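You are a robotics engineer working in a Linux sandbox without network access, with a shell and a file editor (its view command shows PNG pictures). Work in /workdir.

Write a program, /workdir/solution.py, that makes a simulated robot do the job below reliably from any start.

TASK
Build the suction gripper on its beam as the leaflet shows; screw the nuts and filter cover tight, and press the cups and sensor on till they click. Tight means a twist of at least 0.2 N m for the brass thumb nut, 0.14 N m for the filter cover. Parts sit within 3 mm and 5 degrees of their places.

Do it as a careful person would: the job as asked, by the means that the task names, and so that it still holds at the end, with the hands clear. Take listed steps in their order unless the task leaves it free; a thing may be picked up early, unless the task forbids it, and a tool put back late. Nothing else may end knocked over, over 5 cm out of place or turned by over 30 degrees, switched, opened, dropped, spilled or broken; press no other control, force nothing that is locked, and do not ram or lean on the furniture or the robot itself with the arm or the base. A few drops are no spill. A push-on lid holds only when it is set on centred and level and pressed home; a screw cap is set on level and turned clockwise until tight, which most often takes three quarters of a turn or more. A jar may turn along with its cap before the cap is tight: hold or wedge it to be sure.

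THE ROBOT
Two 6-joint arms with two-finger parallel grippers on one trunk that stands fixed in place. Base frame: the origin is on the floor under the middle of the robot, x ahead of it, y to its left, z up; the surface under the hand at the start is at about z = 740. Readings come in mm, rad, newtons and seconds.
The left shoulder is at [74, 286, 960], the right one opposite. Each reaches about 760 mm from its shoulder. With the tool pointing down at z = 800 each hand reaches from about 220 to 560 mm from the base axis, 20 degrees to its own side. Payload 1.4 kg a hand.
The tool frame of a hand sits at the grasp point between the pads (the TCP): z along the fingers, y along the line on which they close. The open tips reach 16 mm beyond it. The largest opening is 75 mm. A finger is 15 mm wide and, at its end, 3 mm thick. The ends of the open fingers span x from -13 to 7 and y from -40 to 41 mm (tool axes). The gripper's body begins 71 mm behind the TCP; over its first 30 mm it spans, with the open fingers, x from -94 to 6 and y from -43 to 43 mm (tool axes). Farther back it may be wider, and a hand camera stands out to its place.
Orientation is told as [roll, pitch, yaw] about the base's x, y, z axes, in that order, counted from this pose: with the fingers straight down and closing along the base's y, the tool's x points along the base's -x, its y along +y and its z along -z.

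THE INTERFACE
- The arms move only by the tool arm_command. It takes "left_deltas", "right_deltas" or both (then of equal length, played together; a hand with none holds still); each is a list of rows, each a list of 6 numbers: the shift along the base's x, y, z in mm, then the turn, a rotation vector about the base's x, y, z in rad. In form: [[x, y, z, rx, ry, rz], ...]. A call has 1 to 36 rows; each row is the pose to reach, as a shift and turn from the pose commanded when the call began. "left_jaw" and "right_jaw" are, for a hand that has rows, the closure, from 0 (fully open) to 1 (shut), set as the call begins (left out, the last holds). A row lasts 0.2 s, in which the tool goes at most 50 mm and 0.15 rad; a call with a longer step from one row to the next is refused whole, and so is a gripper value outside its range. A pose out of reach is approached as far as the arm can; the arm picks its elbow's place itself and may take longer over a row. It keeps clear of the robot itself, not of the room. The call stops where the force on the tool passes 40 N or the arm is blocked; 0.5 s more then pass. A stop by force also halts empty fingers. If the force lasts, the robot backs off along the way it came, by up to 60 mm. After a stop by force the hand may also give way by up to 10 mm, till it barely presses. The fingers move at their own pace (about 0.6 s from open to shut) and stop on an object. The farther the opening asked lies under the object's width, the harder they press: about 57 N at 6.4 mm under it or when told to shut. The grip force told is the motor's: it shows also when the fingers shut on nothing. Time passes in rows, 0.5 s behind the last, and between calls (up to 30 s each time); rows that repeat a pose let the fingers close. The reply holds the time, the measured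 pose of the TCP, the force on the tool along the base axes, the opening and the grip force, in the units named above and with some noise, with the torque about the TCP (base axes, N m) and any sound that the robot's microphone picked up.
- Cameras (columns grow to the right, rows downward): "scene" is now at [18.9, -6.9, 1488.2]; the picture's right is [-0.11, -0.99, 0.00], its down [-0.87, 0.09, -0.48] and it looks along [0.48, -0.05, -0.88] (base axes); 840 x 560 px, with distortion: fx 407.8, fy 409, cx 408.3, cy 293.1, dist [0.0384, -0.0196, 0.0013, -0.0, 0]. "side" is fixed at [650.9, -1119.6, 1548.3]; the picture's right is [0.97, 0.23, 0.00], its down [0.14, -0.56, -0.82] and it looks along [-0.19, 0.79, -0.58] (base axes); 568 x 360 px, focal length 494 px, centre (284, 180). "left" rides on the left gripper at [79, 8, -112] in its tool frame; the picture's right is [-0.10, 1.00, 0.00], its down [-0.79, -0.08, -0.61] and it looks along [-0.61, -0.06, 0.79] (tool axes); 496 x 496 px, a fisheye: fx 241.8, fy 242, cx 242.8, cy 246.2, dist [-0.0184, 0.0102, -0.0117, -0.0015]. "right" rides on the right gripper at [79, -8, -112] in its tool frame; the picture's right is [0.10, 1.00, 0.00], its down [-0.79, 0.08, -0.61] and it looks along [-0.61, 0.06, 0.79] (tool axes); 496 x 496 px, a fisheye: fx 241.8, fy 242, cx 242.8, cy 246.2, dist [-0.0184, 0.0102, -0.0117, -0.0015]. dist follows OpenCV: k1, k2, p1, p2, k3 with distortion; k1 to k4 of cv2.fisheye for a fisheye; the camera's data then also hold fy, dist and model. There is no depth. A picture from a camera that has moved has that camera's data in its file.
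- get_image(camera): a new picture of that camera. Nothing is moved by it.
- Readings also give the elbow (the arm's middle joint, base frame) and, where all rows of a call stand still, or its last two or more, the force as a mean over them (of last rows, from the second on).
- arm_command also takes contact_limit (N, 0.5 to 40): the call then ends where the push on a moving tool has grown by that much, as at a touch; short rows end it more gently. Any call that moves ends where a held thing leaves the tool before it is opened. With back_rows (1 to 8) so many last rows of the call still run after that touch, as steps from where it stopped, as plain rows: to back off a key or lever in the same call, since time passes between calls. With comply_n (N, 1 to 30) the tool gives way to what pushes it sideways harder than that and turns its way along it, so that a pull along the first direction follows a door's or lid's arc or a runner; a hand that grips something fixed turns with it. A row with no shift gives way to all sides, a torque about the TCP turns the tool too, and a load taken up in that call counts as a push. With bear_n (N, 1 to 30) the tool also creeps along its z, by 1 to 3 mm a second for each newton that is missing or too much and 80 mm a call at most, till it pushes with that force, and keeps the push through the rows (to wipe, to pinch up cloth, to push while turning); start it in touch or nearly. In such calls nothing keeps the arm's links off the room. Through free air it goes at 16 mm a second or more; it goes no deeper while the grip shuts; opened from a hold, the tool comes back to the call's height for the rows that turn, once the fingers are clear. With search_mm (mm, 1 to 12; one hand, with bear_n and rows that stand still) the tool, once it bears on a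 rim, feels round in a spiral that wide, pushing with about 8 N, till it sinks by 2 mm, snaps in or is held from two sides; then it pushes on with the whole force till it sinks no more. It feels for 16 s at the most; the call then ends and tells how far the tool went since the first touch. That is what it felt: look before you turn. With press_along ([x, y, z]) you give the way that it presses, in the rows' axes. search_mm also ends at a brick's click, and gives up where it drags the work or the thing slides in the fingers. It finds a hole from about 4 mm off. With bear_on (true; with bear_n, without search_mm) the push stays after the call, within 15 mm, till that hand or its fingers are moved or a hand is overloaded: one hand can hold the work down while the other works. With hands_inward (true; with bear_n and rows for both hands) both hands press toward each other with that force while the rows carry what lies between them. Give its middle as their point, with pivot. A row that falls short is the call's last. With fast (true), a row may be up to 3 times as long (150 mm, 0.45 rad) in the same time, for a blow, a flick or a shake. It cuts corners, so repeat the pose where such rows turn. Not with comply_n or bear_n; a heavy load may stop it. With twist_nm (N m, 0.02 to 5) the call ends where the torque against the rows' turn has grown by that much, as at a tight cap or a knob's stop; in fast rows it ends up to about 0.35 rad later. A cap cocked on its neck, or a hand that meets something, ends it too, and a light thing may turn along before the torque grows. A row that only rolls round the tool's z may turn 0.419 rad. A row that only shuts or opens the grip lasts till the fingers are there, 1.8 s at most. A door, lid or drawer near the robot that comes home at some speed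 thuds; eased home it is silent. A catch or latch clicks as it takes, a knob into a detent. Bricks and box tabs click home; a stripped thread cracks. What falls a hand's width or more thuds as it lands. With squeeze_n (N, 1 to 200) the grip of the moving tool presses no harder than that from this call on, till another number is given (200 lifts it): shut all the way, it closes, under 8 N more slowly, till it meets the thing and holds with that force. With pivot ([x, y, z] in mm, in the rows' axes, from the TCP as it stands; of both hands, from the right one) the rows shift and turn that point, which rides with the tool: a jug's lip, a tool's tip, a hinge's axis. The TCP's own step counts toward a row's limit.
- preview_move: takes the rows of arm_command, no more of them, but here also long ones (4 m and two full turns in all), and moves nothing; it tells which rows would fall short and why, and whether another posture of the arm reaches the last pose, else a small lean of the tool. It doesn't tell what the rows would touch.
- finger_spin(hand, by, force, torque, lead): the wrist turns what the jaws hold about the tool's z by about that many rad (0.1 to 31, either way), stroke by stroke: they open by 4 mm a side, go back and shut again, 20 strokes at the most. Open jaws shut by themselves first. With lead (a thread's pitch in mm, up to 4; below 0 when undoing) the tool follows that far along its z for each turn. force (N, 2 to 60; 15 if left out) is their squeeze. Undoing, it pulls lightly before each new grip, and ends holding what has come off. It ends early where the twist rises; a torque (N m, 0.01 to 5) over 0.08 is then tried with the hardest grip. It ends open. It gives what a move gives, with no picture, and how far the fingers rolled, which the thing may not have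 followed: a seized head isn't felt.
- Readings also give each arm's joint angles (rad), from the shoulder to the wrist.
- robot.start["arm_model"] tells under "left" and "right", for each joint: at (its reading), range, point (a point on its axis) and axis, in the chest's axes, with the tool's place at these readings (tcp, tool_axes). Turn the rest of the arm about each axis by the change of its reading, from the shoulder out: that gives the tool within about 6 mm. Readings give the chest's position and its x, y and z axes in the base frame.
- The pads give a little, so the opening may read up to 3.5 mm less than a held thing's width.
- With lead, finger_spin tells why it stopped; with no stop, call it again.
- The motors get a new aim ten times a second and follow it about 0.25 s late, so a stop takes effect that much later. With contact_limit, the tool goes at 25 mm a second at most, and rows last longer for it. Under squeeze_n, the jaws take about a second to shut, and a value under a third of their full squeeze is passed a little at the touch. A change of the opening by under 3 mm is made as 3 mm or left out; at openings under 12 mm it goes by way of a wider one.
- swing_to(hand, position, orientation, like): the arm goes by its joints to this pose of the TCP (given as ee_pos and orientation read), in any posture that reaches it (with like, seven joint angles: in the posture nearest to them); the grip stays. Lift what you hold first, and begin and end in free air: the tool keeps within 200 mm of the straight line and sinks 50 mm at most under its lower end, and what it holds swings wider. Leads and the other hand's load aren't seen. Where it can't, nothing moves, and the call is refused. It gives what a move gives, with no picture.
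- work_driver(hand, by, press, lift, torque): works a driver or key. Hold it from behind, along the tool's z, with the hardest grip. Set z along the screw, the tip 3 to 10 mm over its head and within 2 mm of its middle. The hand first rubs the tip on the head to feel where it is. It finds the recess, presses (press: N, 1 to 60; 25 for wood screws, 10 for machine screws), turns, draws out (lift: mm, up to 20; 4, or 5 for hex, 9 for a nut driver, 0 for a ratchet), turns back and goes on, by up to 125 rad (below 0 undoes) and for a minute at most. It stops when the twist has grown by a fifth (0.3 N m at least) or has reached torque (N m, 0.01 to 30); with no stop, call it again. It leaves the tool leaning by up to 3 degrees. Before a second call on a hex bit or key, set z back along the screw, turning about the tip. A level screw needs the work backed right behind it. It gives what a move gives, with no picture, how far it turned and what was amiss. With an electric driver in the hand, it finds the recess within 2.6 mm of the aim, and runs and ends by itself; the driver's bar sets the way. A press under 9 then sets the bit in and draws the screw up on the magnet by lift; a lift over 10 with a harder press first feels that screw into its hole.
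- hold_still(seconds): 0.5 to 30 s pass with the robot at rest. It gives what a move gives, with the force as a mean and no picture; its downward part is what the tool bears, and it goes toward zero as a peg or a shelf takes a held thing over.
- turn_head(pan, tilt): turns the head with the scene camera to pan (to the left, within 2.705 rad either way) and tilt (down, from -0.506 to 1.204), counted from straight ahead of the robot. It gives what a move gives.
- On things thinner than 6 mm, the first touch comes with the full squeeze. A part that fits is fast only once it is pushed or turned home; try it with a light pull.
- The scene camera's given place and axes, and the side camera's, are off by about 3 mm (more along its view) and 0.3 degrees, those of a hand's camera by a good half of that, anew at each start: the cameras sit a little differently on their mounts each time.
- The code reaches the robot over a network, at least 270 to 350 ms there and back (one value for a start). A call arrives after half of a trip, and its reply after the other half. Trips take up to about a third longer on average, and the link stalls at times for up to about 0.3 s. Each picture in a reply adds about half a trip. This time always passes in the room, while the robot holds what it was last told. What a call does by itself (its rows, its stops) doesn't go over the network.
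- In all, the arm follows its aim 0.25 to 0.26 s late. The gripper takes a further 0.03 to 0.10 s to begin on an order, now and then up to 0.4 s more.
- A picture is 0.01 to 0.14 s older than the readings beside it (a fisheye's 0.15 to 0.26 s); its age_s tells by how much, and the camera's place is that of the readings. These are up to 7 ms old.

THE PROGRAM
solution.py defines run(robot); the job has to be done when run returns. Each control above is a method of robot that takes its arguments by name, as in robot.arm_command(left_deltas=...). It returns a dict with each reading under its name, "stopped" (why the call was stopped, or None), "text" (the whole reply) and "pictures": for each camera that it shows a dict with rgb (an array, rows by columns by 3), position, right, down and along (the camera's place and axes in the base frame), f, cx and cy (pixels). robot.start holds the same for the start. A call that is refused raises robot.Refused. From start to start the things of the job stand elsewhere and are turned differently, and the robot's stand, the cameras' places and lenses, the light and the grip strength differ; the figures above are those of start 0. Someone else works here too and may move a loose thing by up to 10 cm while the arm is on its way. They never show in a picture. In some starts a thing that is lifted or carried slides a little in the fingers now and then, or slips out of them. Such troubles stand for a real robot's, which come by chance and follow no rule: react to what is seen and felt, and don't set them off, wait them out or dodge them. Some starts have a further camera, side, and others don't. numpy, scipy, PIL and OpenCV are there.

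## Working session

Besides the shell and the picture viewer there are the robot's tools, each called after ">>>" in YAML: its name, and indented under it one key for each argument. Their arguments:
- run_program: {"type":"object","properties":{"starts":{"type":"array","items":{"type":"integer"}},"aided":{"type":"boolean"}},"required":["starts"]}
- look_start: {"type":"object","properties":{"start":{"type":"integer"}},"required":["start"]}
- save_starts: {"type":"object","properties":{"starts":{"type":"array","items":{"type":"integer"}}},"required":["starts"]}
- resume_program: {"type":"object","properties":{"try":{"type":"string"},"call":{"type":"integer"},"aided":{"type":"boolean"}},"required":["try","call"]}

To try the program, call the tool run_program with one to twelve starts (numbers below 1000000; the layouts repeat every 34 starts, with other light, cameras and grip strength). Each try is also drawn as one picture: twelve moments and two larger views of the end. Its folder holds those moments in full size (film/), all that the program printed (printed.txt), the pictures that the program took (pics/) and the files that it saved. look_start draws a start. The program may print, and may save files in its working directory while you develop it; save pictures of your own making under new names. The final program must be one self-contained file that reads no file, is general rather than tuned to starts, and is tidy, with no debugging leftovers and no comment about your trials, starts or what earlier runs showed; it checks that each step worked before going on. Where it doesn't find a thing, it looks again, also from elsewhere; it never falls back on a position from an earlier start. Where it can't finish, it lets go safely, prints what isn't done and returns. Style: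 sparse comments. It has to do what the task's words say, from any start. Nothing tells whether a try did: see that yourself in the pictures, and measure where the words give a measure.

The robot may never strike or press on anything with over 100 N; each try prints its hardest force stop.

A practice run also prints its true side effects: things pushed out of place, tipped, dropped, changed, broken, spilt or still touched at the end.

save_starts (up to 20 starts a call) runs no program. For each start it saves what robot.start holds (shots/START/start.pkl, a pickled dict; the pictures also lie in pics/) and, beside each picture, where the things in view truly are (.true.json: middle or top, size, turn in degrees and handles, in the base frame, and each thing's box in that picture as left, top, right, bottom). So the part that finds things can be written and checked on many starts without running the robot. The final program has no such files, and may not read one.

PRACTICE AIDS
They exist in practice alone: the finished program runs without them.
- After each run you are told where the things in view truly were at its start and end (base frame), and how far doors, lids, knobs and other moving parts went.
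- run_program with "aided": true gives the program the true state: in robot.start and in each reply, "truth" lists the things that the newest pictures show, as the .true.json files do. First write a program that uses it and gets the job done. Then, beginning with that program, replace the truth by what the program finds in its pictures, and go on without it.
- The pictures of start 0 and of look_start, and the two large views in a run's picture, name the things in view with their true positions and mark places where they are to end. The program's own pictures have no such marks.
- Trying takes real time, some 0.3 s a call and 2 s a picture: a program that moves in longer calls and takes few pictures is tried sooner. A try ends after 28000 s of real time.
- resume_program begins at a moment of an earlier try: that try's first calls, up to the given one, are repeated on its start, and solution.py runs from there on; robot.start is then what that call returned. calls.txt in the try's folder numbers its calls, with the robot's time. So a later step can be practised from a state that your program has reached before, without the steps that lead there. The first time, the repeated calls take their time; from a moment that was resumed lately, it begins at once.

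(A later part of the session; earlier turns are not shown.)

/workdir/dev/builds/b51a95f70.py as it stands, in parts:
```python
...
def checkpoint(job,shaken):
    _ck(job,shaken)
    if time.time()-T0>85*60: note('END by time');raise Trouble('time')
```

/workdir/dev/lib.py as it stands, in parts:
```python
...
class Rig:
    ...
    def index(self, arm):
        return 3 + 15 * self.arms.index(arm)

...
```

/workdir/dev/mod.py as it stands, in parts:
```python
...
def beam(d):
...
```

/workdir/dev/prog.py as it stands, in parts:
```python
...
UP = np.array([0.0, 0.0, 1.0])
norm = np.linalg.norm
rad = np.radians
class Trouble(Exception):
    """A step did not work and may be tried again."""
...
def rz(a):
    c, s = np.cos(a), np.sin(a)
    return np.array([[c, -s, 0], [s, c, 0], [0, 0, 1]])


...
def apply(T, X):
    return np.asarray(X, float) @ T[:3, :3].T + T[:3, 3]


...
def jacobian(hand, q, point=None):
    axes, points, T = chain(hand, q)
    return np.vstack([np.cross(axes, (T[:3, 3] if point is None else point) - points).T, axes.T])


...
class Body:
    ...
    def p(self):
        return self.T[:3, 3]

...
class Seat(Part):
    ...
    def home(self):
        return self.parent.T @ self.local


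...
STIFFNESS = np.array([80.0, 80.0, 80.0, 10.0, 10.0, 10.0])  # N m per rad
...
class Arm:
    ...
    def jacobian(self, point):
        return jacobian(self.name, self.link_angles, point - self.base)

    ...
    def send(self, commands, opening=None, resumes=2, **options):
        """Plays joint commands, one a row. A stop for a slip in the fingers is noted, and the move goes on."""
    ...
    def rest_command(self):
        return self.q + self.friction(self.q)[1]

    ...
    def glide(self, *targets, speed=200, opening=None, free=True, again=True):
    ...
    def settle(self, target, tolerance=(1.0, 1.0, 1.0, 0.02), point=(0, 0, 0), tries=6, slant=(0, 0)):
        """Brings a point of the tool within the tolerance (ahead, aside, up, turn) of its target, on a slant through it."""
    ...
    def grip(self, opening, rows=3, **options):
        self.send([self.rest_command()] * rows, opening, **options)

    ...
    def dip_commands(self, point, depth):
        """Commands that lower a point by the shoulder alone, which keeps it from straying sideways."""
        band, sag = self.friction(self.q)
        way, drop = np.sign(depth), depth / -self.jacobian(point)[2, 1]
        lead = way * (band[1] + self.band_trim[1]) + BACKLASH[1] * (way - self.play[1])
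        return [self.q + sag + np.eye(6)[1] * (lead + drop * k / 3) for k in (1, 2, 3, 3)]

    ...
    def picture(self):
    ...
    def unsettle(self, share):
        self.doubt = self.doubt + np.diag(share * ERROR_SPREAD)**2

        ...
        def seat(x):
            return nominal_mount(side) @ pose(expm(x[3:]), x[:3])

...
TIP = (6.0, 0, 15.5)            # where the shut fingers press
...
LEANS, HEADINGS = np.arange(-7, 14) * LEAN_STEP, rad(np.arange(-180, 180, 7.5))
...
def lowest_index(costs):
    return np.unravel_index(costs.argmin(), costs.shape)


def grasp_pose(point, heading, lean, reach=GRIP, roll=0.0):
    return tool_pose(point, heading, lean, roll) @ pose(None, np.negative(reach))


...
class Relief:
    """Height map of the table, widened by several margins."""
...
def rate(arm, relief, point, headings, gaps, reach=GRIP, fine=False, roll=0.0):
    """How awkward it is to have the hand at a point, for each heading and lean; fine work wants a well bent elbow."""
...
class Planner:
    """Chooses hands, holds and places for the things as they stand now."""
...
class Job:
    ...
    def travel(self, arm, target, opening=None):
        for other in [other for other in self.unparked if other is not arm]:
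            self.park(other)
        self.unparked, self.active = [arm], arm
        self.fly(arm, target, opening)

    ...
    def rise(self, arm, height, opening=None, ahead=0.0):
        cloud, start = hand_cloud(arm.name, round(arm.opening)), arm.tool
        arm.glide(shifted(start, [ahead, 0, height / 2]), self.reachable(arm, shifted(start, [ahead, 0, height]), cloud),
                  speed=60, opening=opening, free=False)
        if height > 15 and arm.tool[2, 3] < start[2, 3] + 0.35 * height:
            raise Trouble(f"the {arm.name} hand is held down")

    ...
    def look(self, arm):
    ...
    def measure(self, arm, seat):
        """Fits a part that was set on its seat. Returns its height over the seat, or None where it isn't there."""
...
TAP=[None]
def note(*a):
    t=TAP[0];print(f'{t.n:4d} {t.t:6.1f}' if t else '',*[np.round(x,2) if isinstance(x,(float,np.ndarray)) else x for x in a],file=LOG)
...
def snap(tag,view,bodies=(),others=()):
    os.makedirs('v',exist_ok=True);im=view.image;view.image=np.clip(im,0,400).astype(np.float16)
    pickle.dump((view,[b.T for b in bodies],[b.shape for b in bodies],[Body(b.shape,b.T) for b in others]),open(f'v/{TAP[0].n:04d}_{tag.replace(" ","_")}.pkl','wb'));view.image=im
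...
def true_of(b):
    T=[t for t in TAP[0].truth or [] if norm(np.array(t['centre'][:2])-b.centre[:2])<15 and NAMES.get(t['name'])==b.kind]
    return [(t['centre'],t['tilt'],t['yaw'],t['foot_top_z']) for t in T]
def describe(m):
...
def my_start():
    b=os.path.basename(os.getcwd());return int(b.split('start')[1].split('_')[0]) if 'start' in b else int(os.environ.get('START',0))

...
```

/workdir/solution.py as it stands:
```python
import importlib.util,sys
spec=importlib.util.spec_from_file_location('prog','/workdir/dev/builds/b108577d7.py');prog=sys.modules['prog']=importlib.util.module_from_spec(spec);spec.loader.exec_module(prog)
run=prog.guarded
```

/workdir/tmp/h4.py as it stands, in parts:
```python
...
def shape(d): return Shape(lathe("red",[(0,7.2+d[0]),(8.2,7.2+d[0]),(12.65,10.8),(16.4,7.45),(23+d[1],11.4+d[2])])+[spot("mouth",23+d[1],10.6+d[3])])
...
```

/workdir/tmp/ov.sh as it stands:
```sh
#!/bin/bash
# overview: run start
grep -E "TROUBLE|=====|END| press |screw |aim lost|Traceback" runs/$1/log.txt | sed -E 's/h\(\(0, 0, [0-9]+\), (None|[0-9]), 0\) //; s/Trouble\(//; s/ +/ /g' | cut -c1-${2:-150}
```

View /workdir/tmp/a.png

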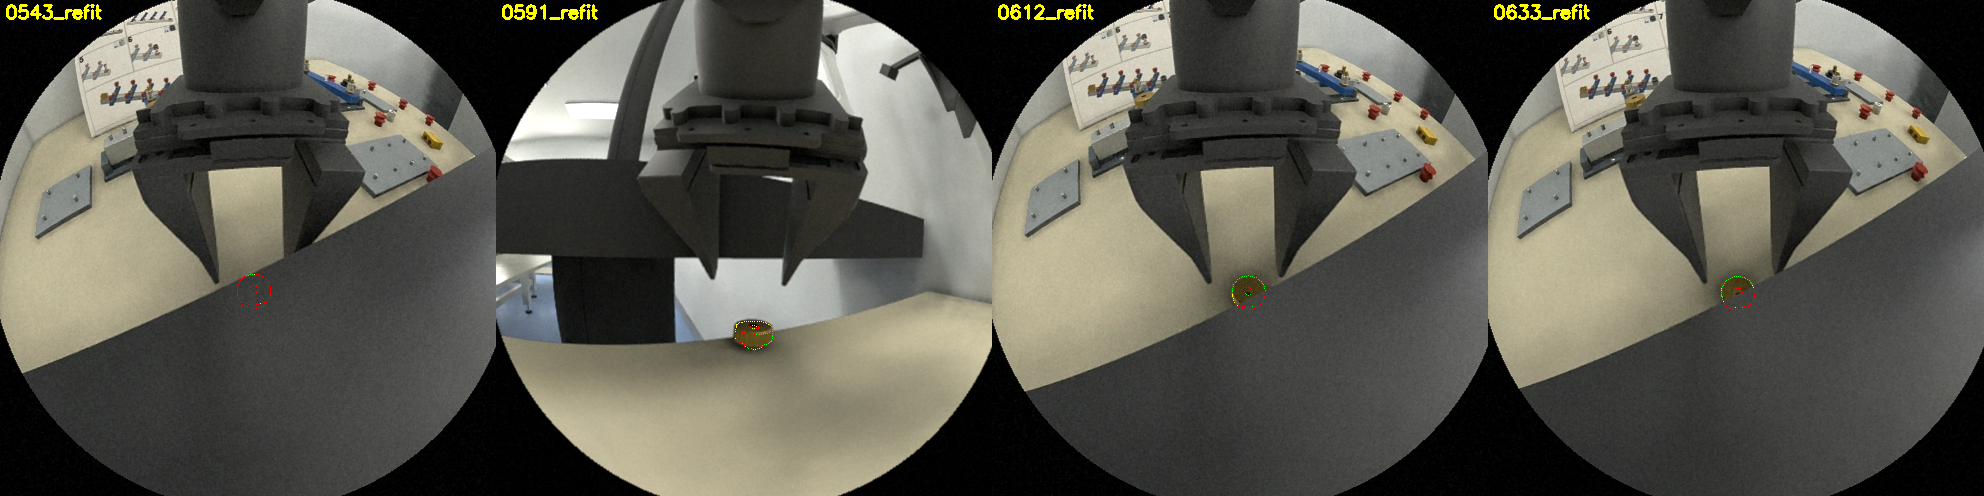

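```bash
cd /workdir; for s in 14 22 29 3 5 9 21 33 36 57; do echo "== $s"; grep -B12 "out of reach" runs/043_start$s/log.txt | grep -E "=====|out of reach|screw| press " | sed -E 's/right hand out of reach, approached as far as the arm can=//; s/left hand out of reach, approached as far as the arm can=//; s/ +/ /g' | cut -c1-150 | head -8; done
```

```text
== 14
 854 2027.5 ===== 1.1 cup at [287. 49.] tilt 0 left h((0, 0, 13), None, 0) o39 pick(-45,30) -> SEAT [605. 117.] (-15,30)
 862 2046.6 ! row 2 (row 2: the arm would meet the robot's body; short by 6.0 mm and 0.017 rad)
== 22
1551 3499.0 ===== 1.6 cup at [ 258. -142.] tilt 0 right h((0, 0, 13), None, 0) o39 pick(22,0) -> SEAT [ 435. -108.] (30,0)
1558 3514.6 ! row 2 (row 2: the arm would meet the robot's body; short by 3.0 mm and 0.017 rad)
1629 3653.4 ===== 2.1 cup at [285. -30.] tilt 0 right h((0, 0, 13), None, 0) o39 pick(22,10) -> SEAT [435. -16.] (90,10)
1634 3662.6 ! row 3 (row 3: the arm would meet the robot's body; short by 4.0 mm and 0.0 rad)
== 29
1720 3701.3 ===== 0.1 filter at [ 249. -105.] tilt 0 right h((0, 0, 16), None, 0) o32 pick(60,20) -> SEAT [ 497. -224.] (7,20)
1724 3709.4 ! row 4 (row 4: the arm would meet the robot's body; short by 10.0 mm and 0.0 rad)
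1725 3710.4 ! row 1 (row 1: the arm would meet the robot's body; short by 8.0 mm and 0.017 rad)
1726 3711.4 ! row 1 (row 1: the arm would meet the robot's body; short by 9.0 mm and 0.017 rad)
== 3
== 5
== 9
== 21
== 33
== 36
== 57
```

```bash
cd /workdir; bash tmp/ov.sh 043_start36 150 | tail -42; bash tmp/ov.sh 043_start57 150 | tail -40
```

```text
 73 183.2 aim lost [ 16.64 -0.03 -90.02 61.37 24.24 19.21] [-1. -1. 1. 1. -1. 1.] [-0.3 -1. 1.5]
 105 242.7 ===== 5.9 cup at [ 658. -110.] tilt 0 right o39 pick(-7,40) -> [452.5 92.5] (45,40)
 125 284.0 ===== 2.2 cross arm at [389. 55.] tilt 0 right o38 pick(99,35) -> SEAT [592. -72.] (0,35)
 180 383.3 ===== 3.4 nut at [515. 101.] tilt 0 left o42 pick(-38,20) -> [390. 87.5] (-30,20)
 200 423.4 ===== 4.5 cross arm at [477. 334.] tilt 0 left o38 pick(108,30) -> SEAT [592. 113.] (0,30)
 258 530.1 ===== 6.1 cross arm at [405. 216.] tilt 0 left o38 pick(-99,45) -> SEAT [592. 21.] (0,45)
 288 587.6 ===== 0.3 nut at [388. 89.] tilt 0 right o42 pick(52,25) -> SEAT [ 592. -164.] (15,25)
 313 638.5 screw nut right [ 30. 67.5 -37.5]
 427 993.7 ===== 4.5 nut at [523. 48.] tilt 0 left o42 pick(-75,30) -> SEAT [592. 113.] (-22,30)
 445 1033.6 TROUBLE Moved('the nut is not in the fingers')
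 453 1051.2 ===== 11.1 nut at [638. 373.] tilt 96 left o42 pick(20,50) -> [407.5 137.5] (-105,-30)
 455 1065.9 TROUBLE Moved('no room for the fingers at the nut')
 457 1070.4 ===== 14.6 nut at [632. 374.] tilt 96 left h((0, 0, 13), None, 4.5) o42 pick(20,55) -> [375. 242.5] (45,-25)
 475 1110.0 ===== 0.6 nut at [373. 241.] tilt 0 left o42 pick(-7,30) -> SEAT [592. 113.] (-22,30)
 569 1279.0 TROUBLE 'the nut does not sit on its seat')
 571 1285.0 ===== 5.3 nut at [625. 109.] tilt 0 left o42 pick(-15,35) -> [390. 87.5] (-30,35)
 591 1324.3 ===== 1.2 nut at [392. 90.] tilt 0 right o42 pick(52,35) -> SEAT [592. -72.] (22,35)
 621 1382.1 screw nut right [ 40. 67.5 -22.5]
 721 1692.9 ===== 13.2 sensor at [506. -38.] tilt 90 right o43 pick(22,50) -> [375. -17.5] (120,-25)
 740 1737.0 TROUBLE Moved('the nut is not where it was')
 749 1761.6 ===== 24.3 nut at [756. 226.] tilt 0 left h((0, 0, 13), None, 0.5) PINCH 30 o34 pick(-30,60) -> [485. 307.5] (0,50)
 753 1773.9 TROUBLE Moved('the nut is not where it was')
 761 1791.3 ===== 23.3 nut at [753. 227.] tilt 0 left h((0, 0, 13), None, 0.5) PINCH 30 o34 pick(-30,60) -> [485. 307.5] (0,50)
 774 1822.6 TROUBLE 'the fingers did not take the nut')
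 776 1827.2 TROUBLE Moved('the nut is not where it was')
 784 1847.5 TROUBLE Moved('the nut is not where it was')
 821 1931.8 TROUBLE Moved('the nut is not where it was')
 829 1951.3 TROUBLE Moved('the nut is not where it was')
 838 1973.7 ===== 27.2 nut at [753. 225.] tilt 0 left h((0, 0, 13), None, 0.5) PINCH 30 o34 pick(-30,60) -> [485. 307.5] (0,50)
 840 1980.1 TROUBLE Moved('no room for the fingers at the nut')
 842 1987.4 TROUBLE Moved('the nut is not where it was')
 850 2007.4 TROUBLE Moved('the nut is not where it was')
 858 2026.1 ===== 28.1 nut at [756. 225.] tilt 0 left h((0, 0, 13), None, 0.5) PINCH 30 o34 pick(-30,60) -> [485. 307.5] (0,50)
 860 2033.4 TROUBLE Moved('no room for the fingers at the nut')
 862 2041.1 TROUBLE Moved('the nut is not where it was')
 870 2060.9 TROUBLE Moved('the nut is not where it was')
 878 2078.8 TROUBLE Moved('the nut is not where it was')
 886 2100.2 TROUBLE Moved('the nut is not where it was')
 894 2118.0 ===== 28.3 nut at [757. 225.] tilt 0 left h((0, 0, 13), None, 0.5) PINCH 30 o34 pick(-30,60) -> [485. 307.5] (0,50)
 907 2150.0 TROUBLE 'the fingers did not take the nut')
 909 2154.8 TROUBLE Moved('the nut is not where it was')
 917 2175.1 TROUBLE Moved('the nut is not where it was')
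 55 130.6 ===== 5.6 nut at [664. 128.] tilt 0 left o42 pick(-15,35) -> [517.5 182.5] (-15,35)
 71 160.6 TROUBLE Moved('the nut is not in the fingers')
 80 178.6 ===== 25.9 nut at [792. 278.] tilt 0 left h((0, 0, 13), None, 0.5) PINCH 30 o34 pick(-7,60) -> [482.5 290. ] (0,50)
 85 193.3 TROUBLE Moved('no room for the fingers at the nut')
 87 198.3 ===== 1.4 cross arm at [508. 22.] tilt 0 left o38 pick(-82,30) -> SEAT [596. 122.] (-0,30)
 92 209.7 TROUBLE Moved('a part nearby has been moved')
 102 236.8 ===== 6.4 cup at [690. -41.] tilt 0 right o39 pick(15,50) -> [ 510. -432.5] (-15,50)
 119 271.1 ===== 2.7 cross arm at [506. 20.] tilt 0 right o38 pick(98,35) -> SEAT [595. -63.] (-0,35)
 136 305.4 TROUBLE Moved('the cross arm is not in the fingers')
 144 323.3 ===== 1.2 cross arm at [414. 325.] tilt 0 left o38 pick(41,30) -> SEAT [596. 122.] (-0,30)
 176 382.4 ===== 4.8 cup at [ 682. -132.] tilt 0 right o39 pick(15,40) -> [ 437.5 -415. ] (-15,40)
 202 439.4 ===== 1.5 cross arm at [403. 150.] tilt 0 right o38 pick(78,25) -> SEAT [ 595. -156.] (-0,25)
 234 497.1 ===== 2.6 cross arm at [457. 97.] tilt 0 right o38 pick(89,35) -> SEAT [595. -63.] (-0,35)
 263 550.0 ===== 17.4 cross arm at [478. 17.] tilt 81 left h((0, -56.15, 35), None, 0) o27 pick(-11,55) -> [427.5 175. ] (30,-15)
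 284 594.9 ===== 3.1 cross arm at [461. 130.] tilt 0 left o38 pick(-60,40) -> SEAT [596. 29.] (-0,40)
 316 652.6 ===== 0.6 nut at [467. 229.] tilt 0 left o42 pick(-7,30) -> SEAT [596. 122.] (-15,30)
 340 693.5 screw nut left [ 35. 30. -67.5]
 439 982.9 ===== 1.9 nut at [674. 185.] tilt 0 left o42 pick(-7,40) -> SEAT [596. 29.] (-22,40)
 465 1027.7 screw nut left [ 40. 15. -67.5]
 586 1370.0 TROUBLE Moved('the nut is not where it was')
 594 1386.3 TROUBLE Moved('the nut is not where it was')
 602 1405.8 TROUBLE Moved('the nut is not where it was')
 610 1423.7 TROUBLE Moved('the nut is not where it was')
 618 1443.2 TROUBLE Moved('the nut is not where it was')
 626 1461.6 TROUBLE Moved('the nut is not where it was')
 634 1481.5 TROUBLE Moved('the nut is not where it was')
 642 1499.3 TROUBLE Moved('the nut is not where it was')
 650 1518.7 TROUBLE Moved('the nut is not where it was')
 658 1536.2 TROUBLE Moved('the nut is not where it was')
 666 1556.2 TROUBLE Moved('the nut is not where it was')
 674 1572.8 TROUBLE Moved('the nut is not where it was')
 682 1592.2 TROUBLE Moved('the nut is not where it was')
 690 1608.8 TROUBLE Moved('the nut is not where it was')
 698 1628.4 TROUBLE Moved('the nut is not where it was')
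 706 1645.3 TROUBLE Moved('the nut is not where it was')
 714 1665.3 TROUBLE Moved('the nut is not where it was')
 722 1682.8 TROUBLE Moved('the nut is not where it was')
 730 1702.1 TROUBLE Moved('the nut is not where it was')
 738 1719.9 TROUBLE Moved('the nut is not where it was')
 746 1739.7 TROUBLE Moved('the nut is not where it was')
```

```bash
cd /workdir; cat > dev/x/mini.py <<'E'
T0=time.time();_ck=checkpoint;_begin=Job.begin
STARTS=[0,3,5,6,11,15,17,19,22,24,27,30]
def checkpoint(job,shaken):
    _ck(job,shaken)
    if time.time()-T0>26*60: note('END by time');raise Trouble('time')
def variant(): return STARTS.index(my_start()) if my_start() in STARTS else 0
def begin(self):
    _begin(self);w=self.world;k=(1,2,0,3)[variant()%4 if variant()>7 else variant()//2%2];bar=w.seats[k]
    w.seats=[bar,w.seats[4+k]]+[s for s in w.seats if s.parent is bar]
Job.begin=begin
Planner.rescue=lambda self,move:None
def stance(self,point,seat):
    relief=Relief(self.world,[seat]);want=rad((30,15)[variant()%2])
    tables=[rate(arm,relief,point,HEADINGS,[0],TIP,True)+8*abs(want-LEANS) for arm in self.arms]
    n,i,k=lowest_index(np.array(tables));return self.arms[n],HEADINGS[i],LEANS[k]
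Planner.stance=stance
def near(job,seat):
    return [(t['name'][:4],t['centre'],t['tilt'],t['foot_top_z']) for t in TAP[0].truth or [] if norm(np.array(t['centre'][:2])-seat.p[:2])<90 and t['centre'][2]>790]
def press(self,seat):
    top=seat.shape.hull[:,2].max()
    arm,heading,lean=Planner(self.world,self.arms).stance(seat.home[:3,3]+UP*top,seat)
    ahead,seat.tries=(-1,-3,0.5)[(variant()//2+seat.tries)%3],seat.tries+1
    note('press',seat.kind,arm.name,np.degrees([heading,lean]),'NEAR' if seat.p[0]<self.world.beam.p[0] else 'FAR','ahead',ahead)
    def above(height):
        return grasp_pose(np.r_[seat.home[:2,3],seat.p[2]+top+height]+rz(heading)[:,0]*ahead,heading,lean,TIP)
    self.travel(arm,above(18));arm.grip(0,4,squeeze_n=10);snap('pre',self.look(arm),[seat])
    arm.glide(above(3),speed=40);arm.settle(above(2),(0.8,0.6,1,0.03),TIP)
    where=lambda:(apply(arm.tool,TIP)-seat.home[:3,3])@rz(heading)
    note('above',where(),seat.p[2]-seat.home[2,3])
    arm.send(arm.dip_commands(apply(arm.tool,TIP),6));snap('touch',arm.picture(),[seat]);note('touch',where(),near(self,seat))
    rest,before,point=arm.rest_command(),arm.snaps,apply(arm.tool,TIP)
    J=arm.jacobian(point)[:3]
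    for n,(F,a,s) in enumerate([(17,0,0),(21,0,0),(25,0,0),(25,-.15,0),(25,.15,0),(25,-.3,0),(25,0,.2),(25,0,-.2),(32,0,0),(32,-.15,0)]):
        dq=1e-3*F*(rz(heading)@[a,s,-1])@J/STIFFNESS
        try:
            r=arm.send([rest+u*dq for u in(.25,.5,.75,1,1,1,1,1)],resumes=0)
            f=arm.force@rz(heading);p=where();tr=''
            if n in(1,2,8) or arm.snaps>before: snap('load',arm.picture(),[seat]);tr=near(self,seat)
            note('  pulse',F,a,s,p,f,'SNAP' if arm.snaps>before else '',tr)
            if not r['stopped']: arm.send([rest+u*dq for u in(.65,.3,.1,.1)],resumes=0)
        except Trouble as e: note('T',e);break
        if arm.snaps>before or r['stopped'] or norm(p[:2])>12: break
    arm.unsettle(0.08);seat.fast=arm.snaps>before
    self.rise(arm,20);arm.grip(50,3);seat.T=seat.home
    height=self.measure(arm,seat);note('pressed',seat.fast,height,true_of(seat))
    if not seat.fast and seat.tries>=3: seat.fast=True
    if seat.fast: seat.T=seat.home
Job.press=press
E
python3 build.py dev/x/mini.py && python3 dev/lint.py solution.py; rm -rf runs/038_*
```

```text
unused globals ['run']
unused methods []
stored, never read []
unknown attrs []
long lines 1 lines 3
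```

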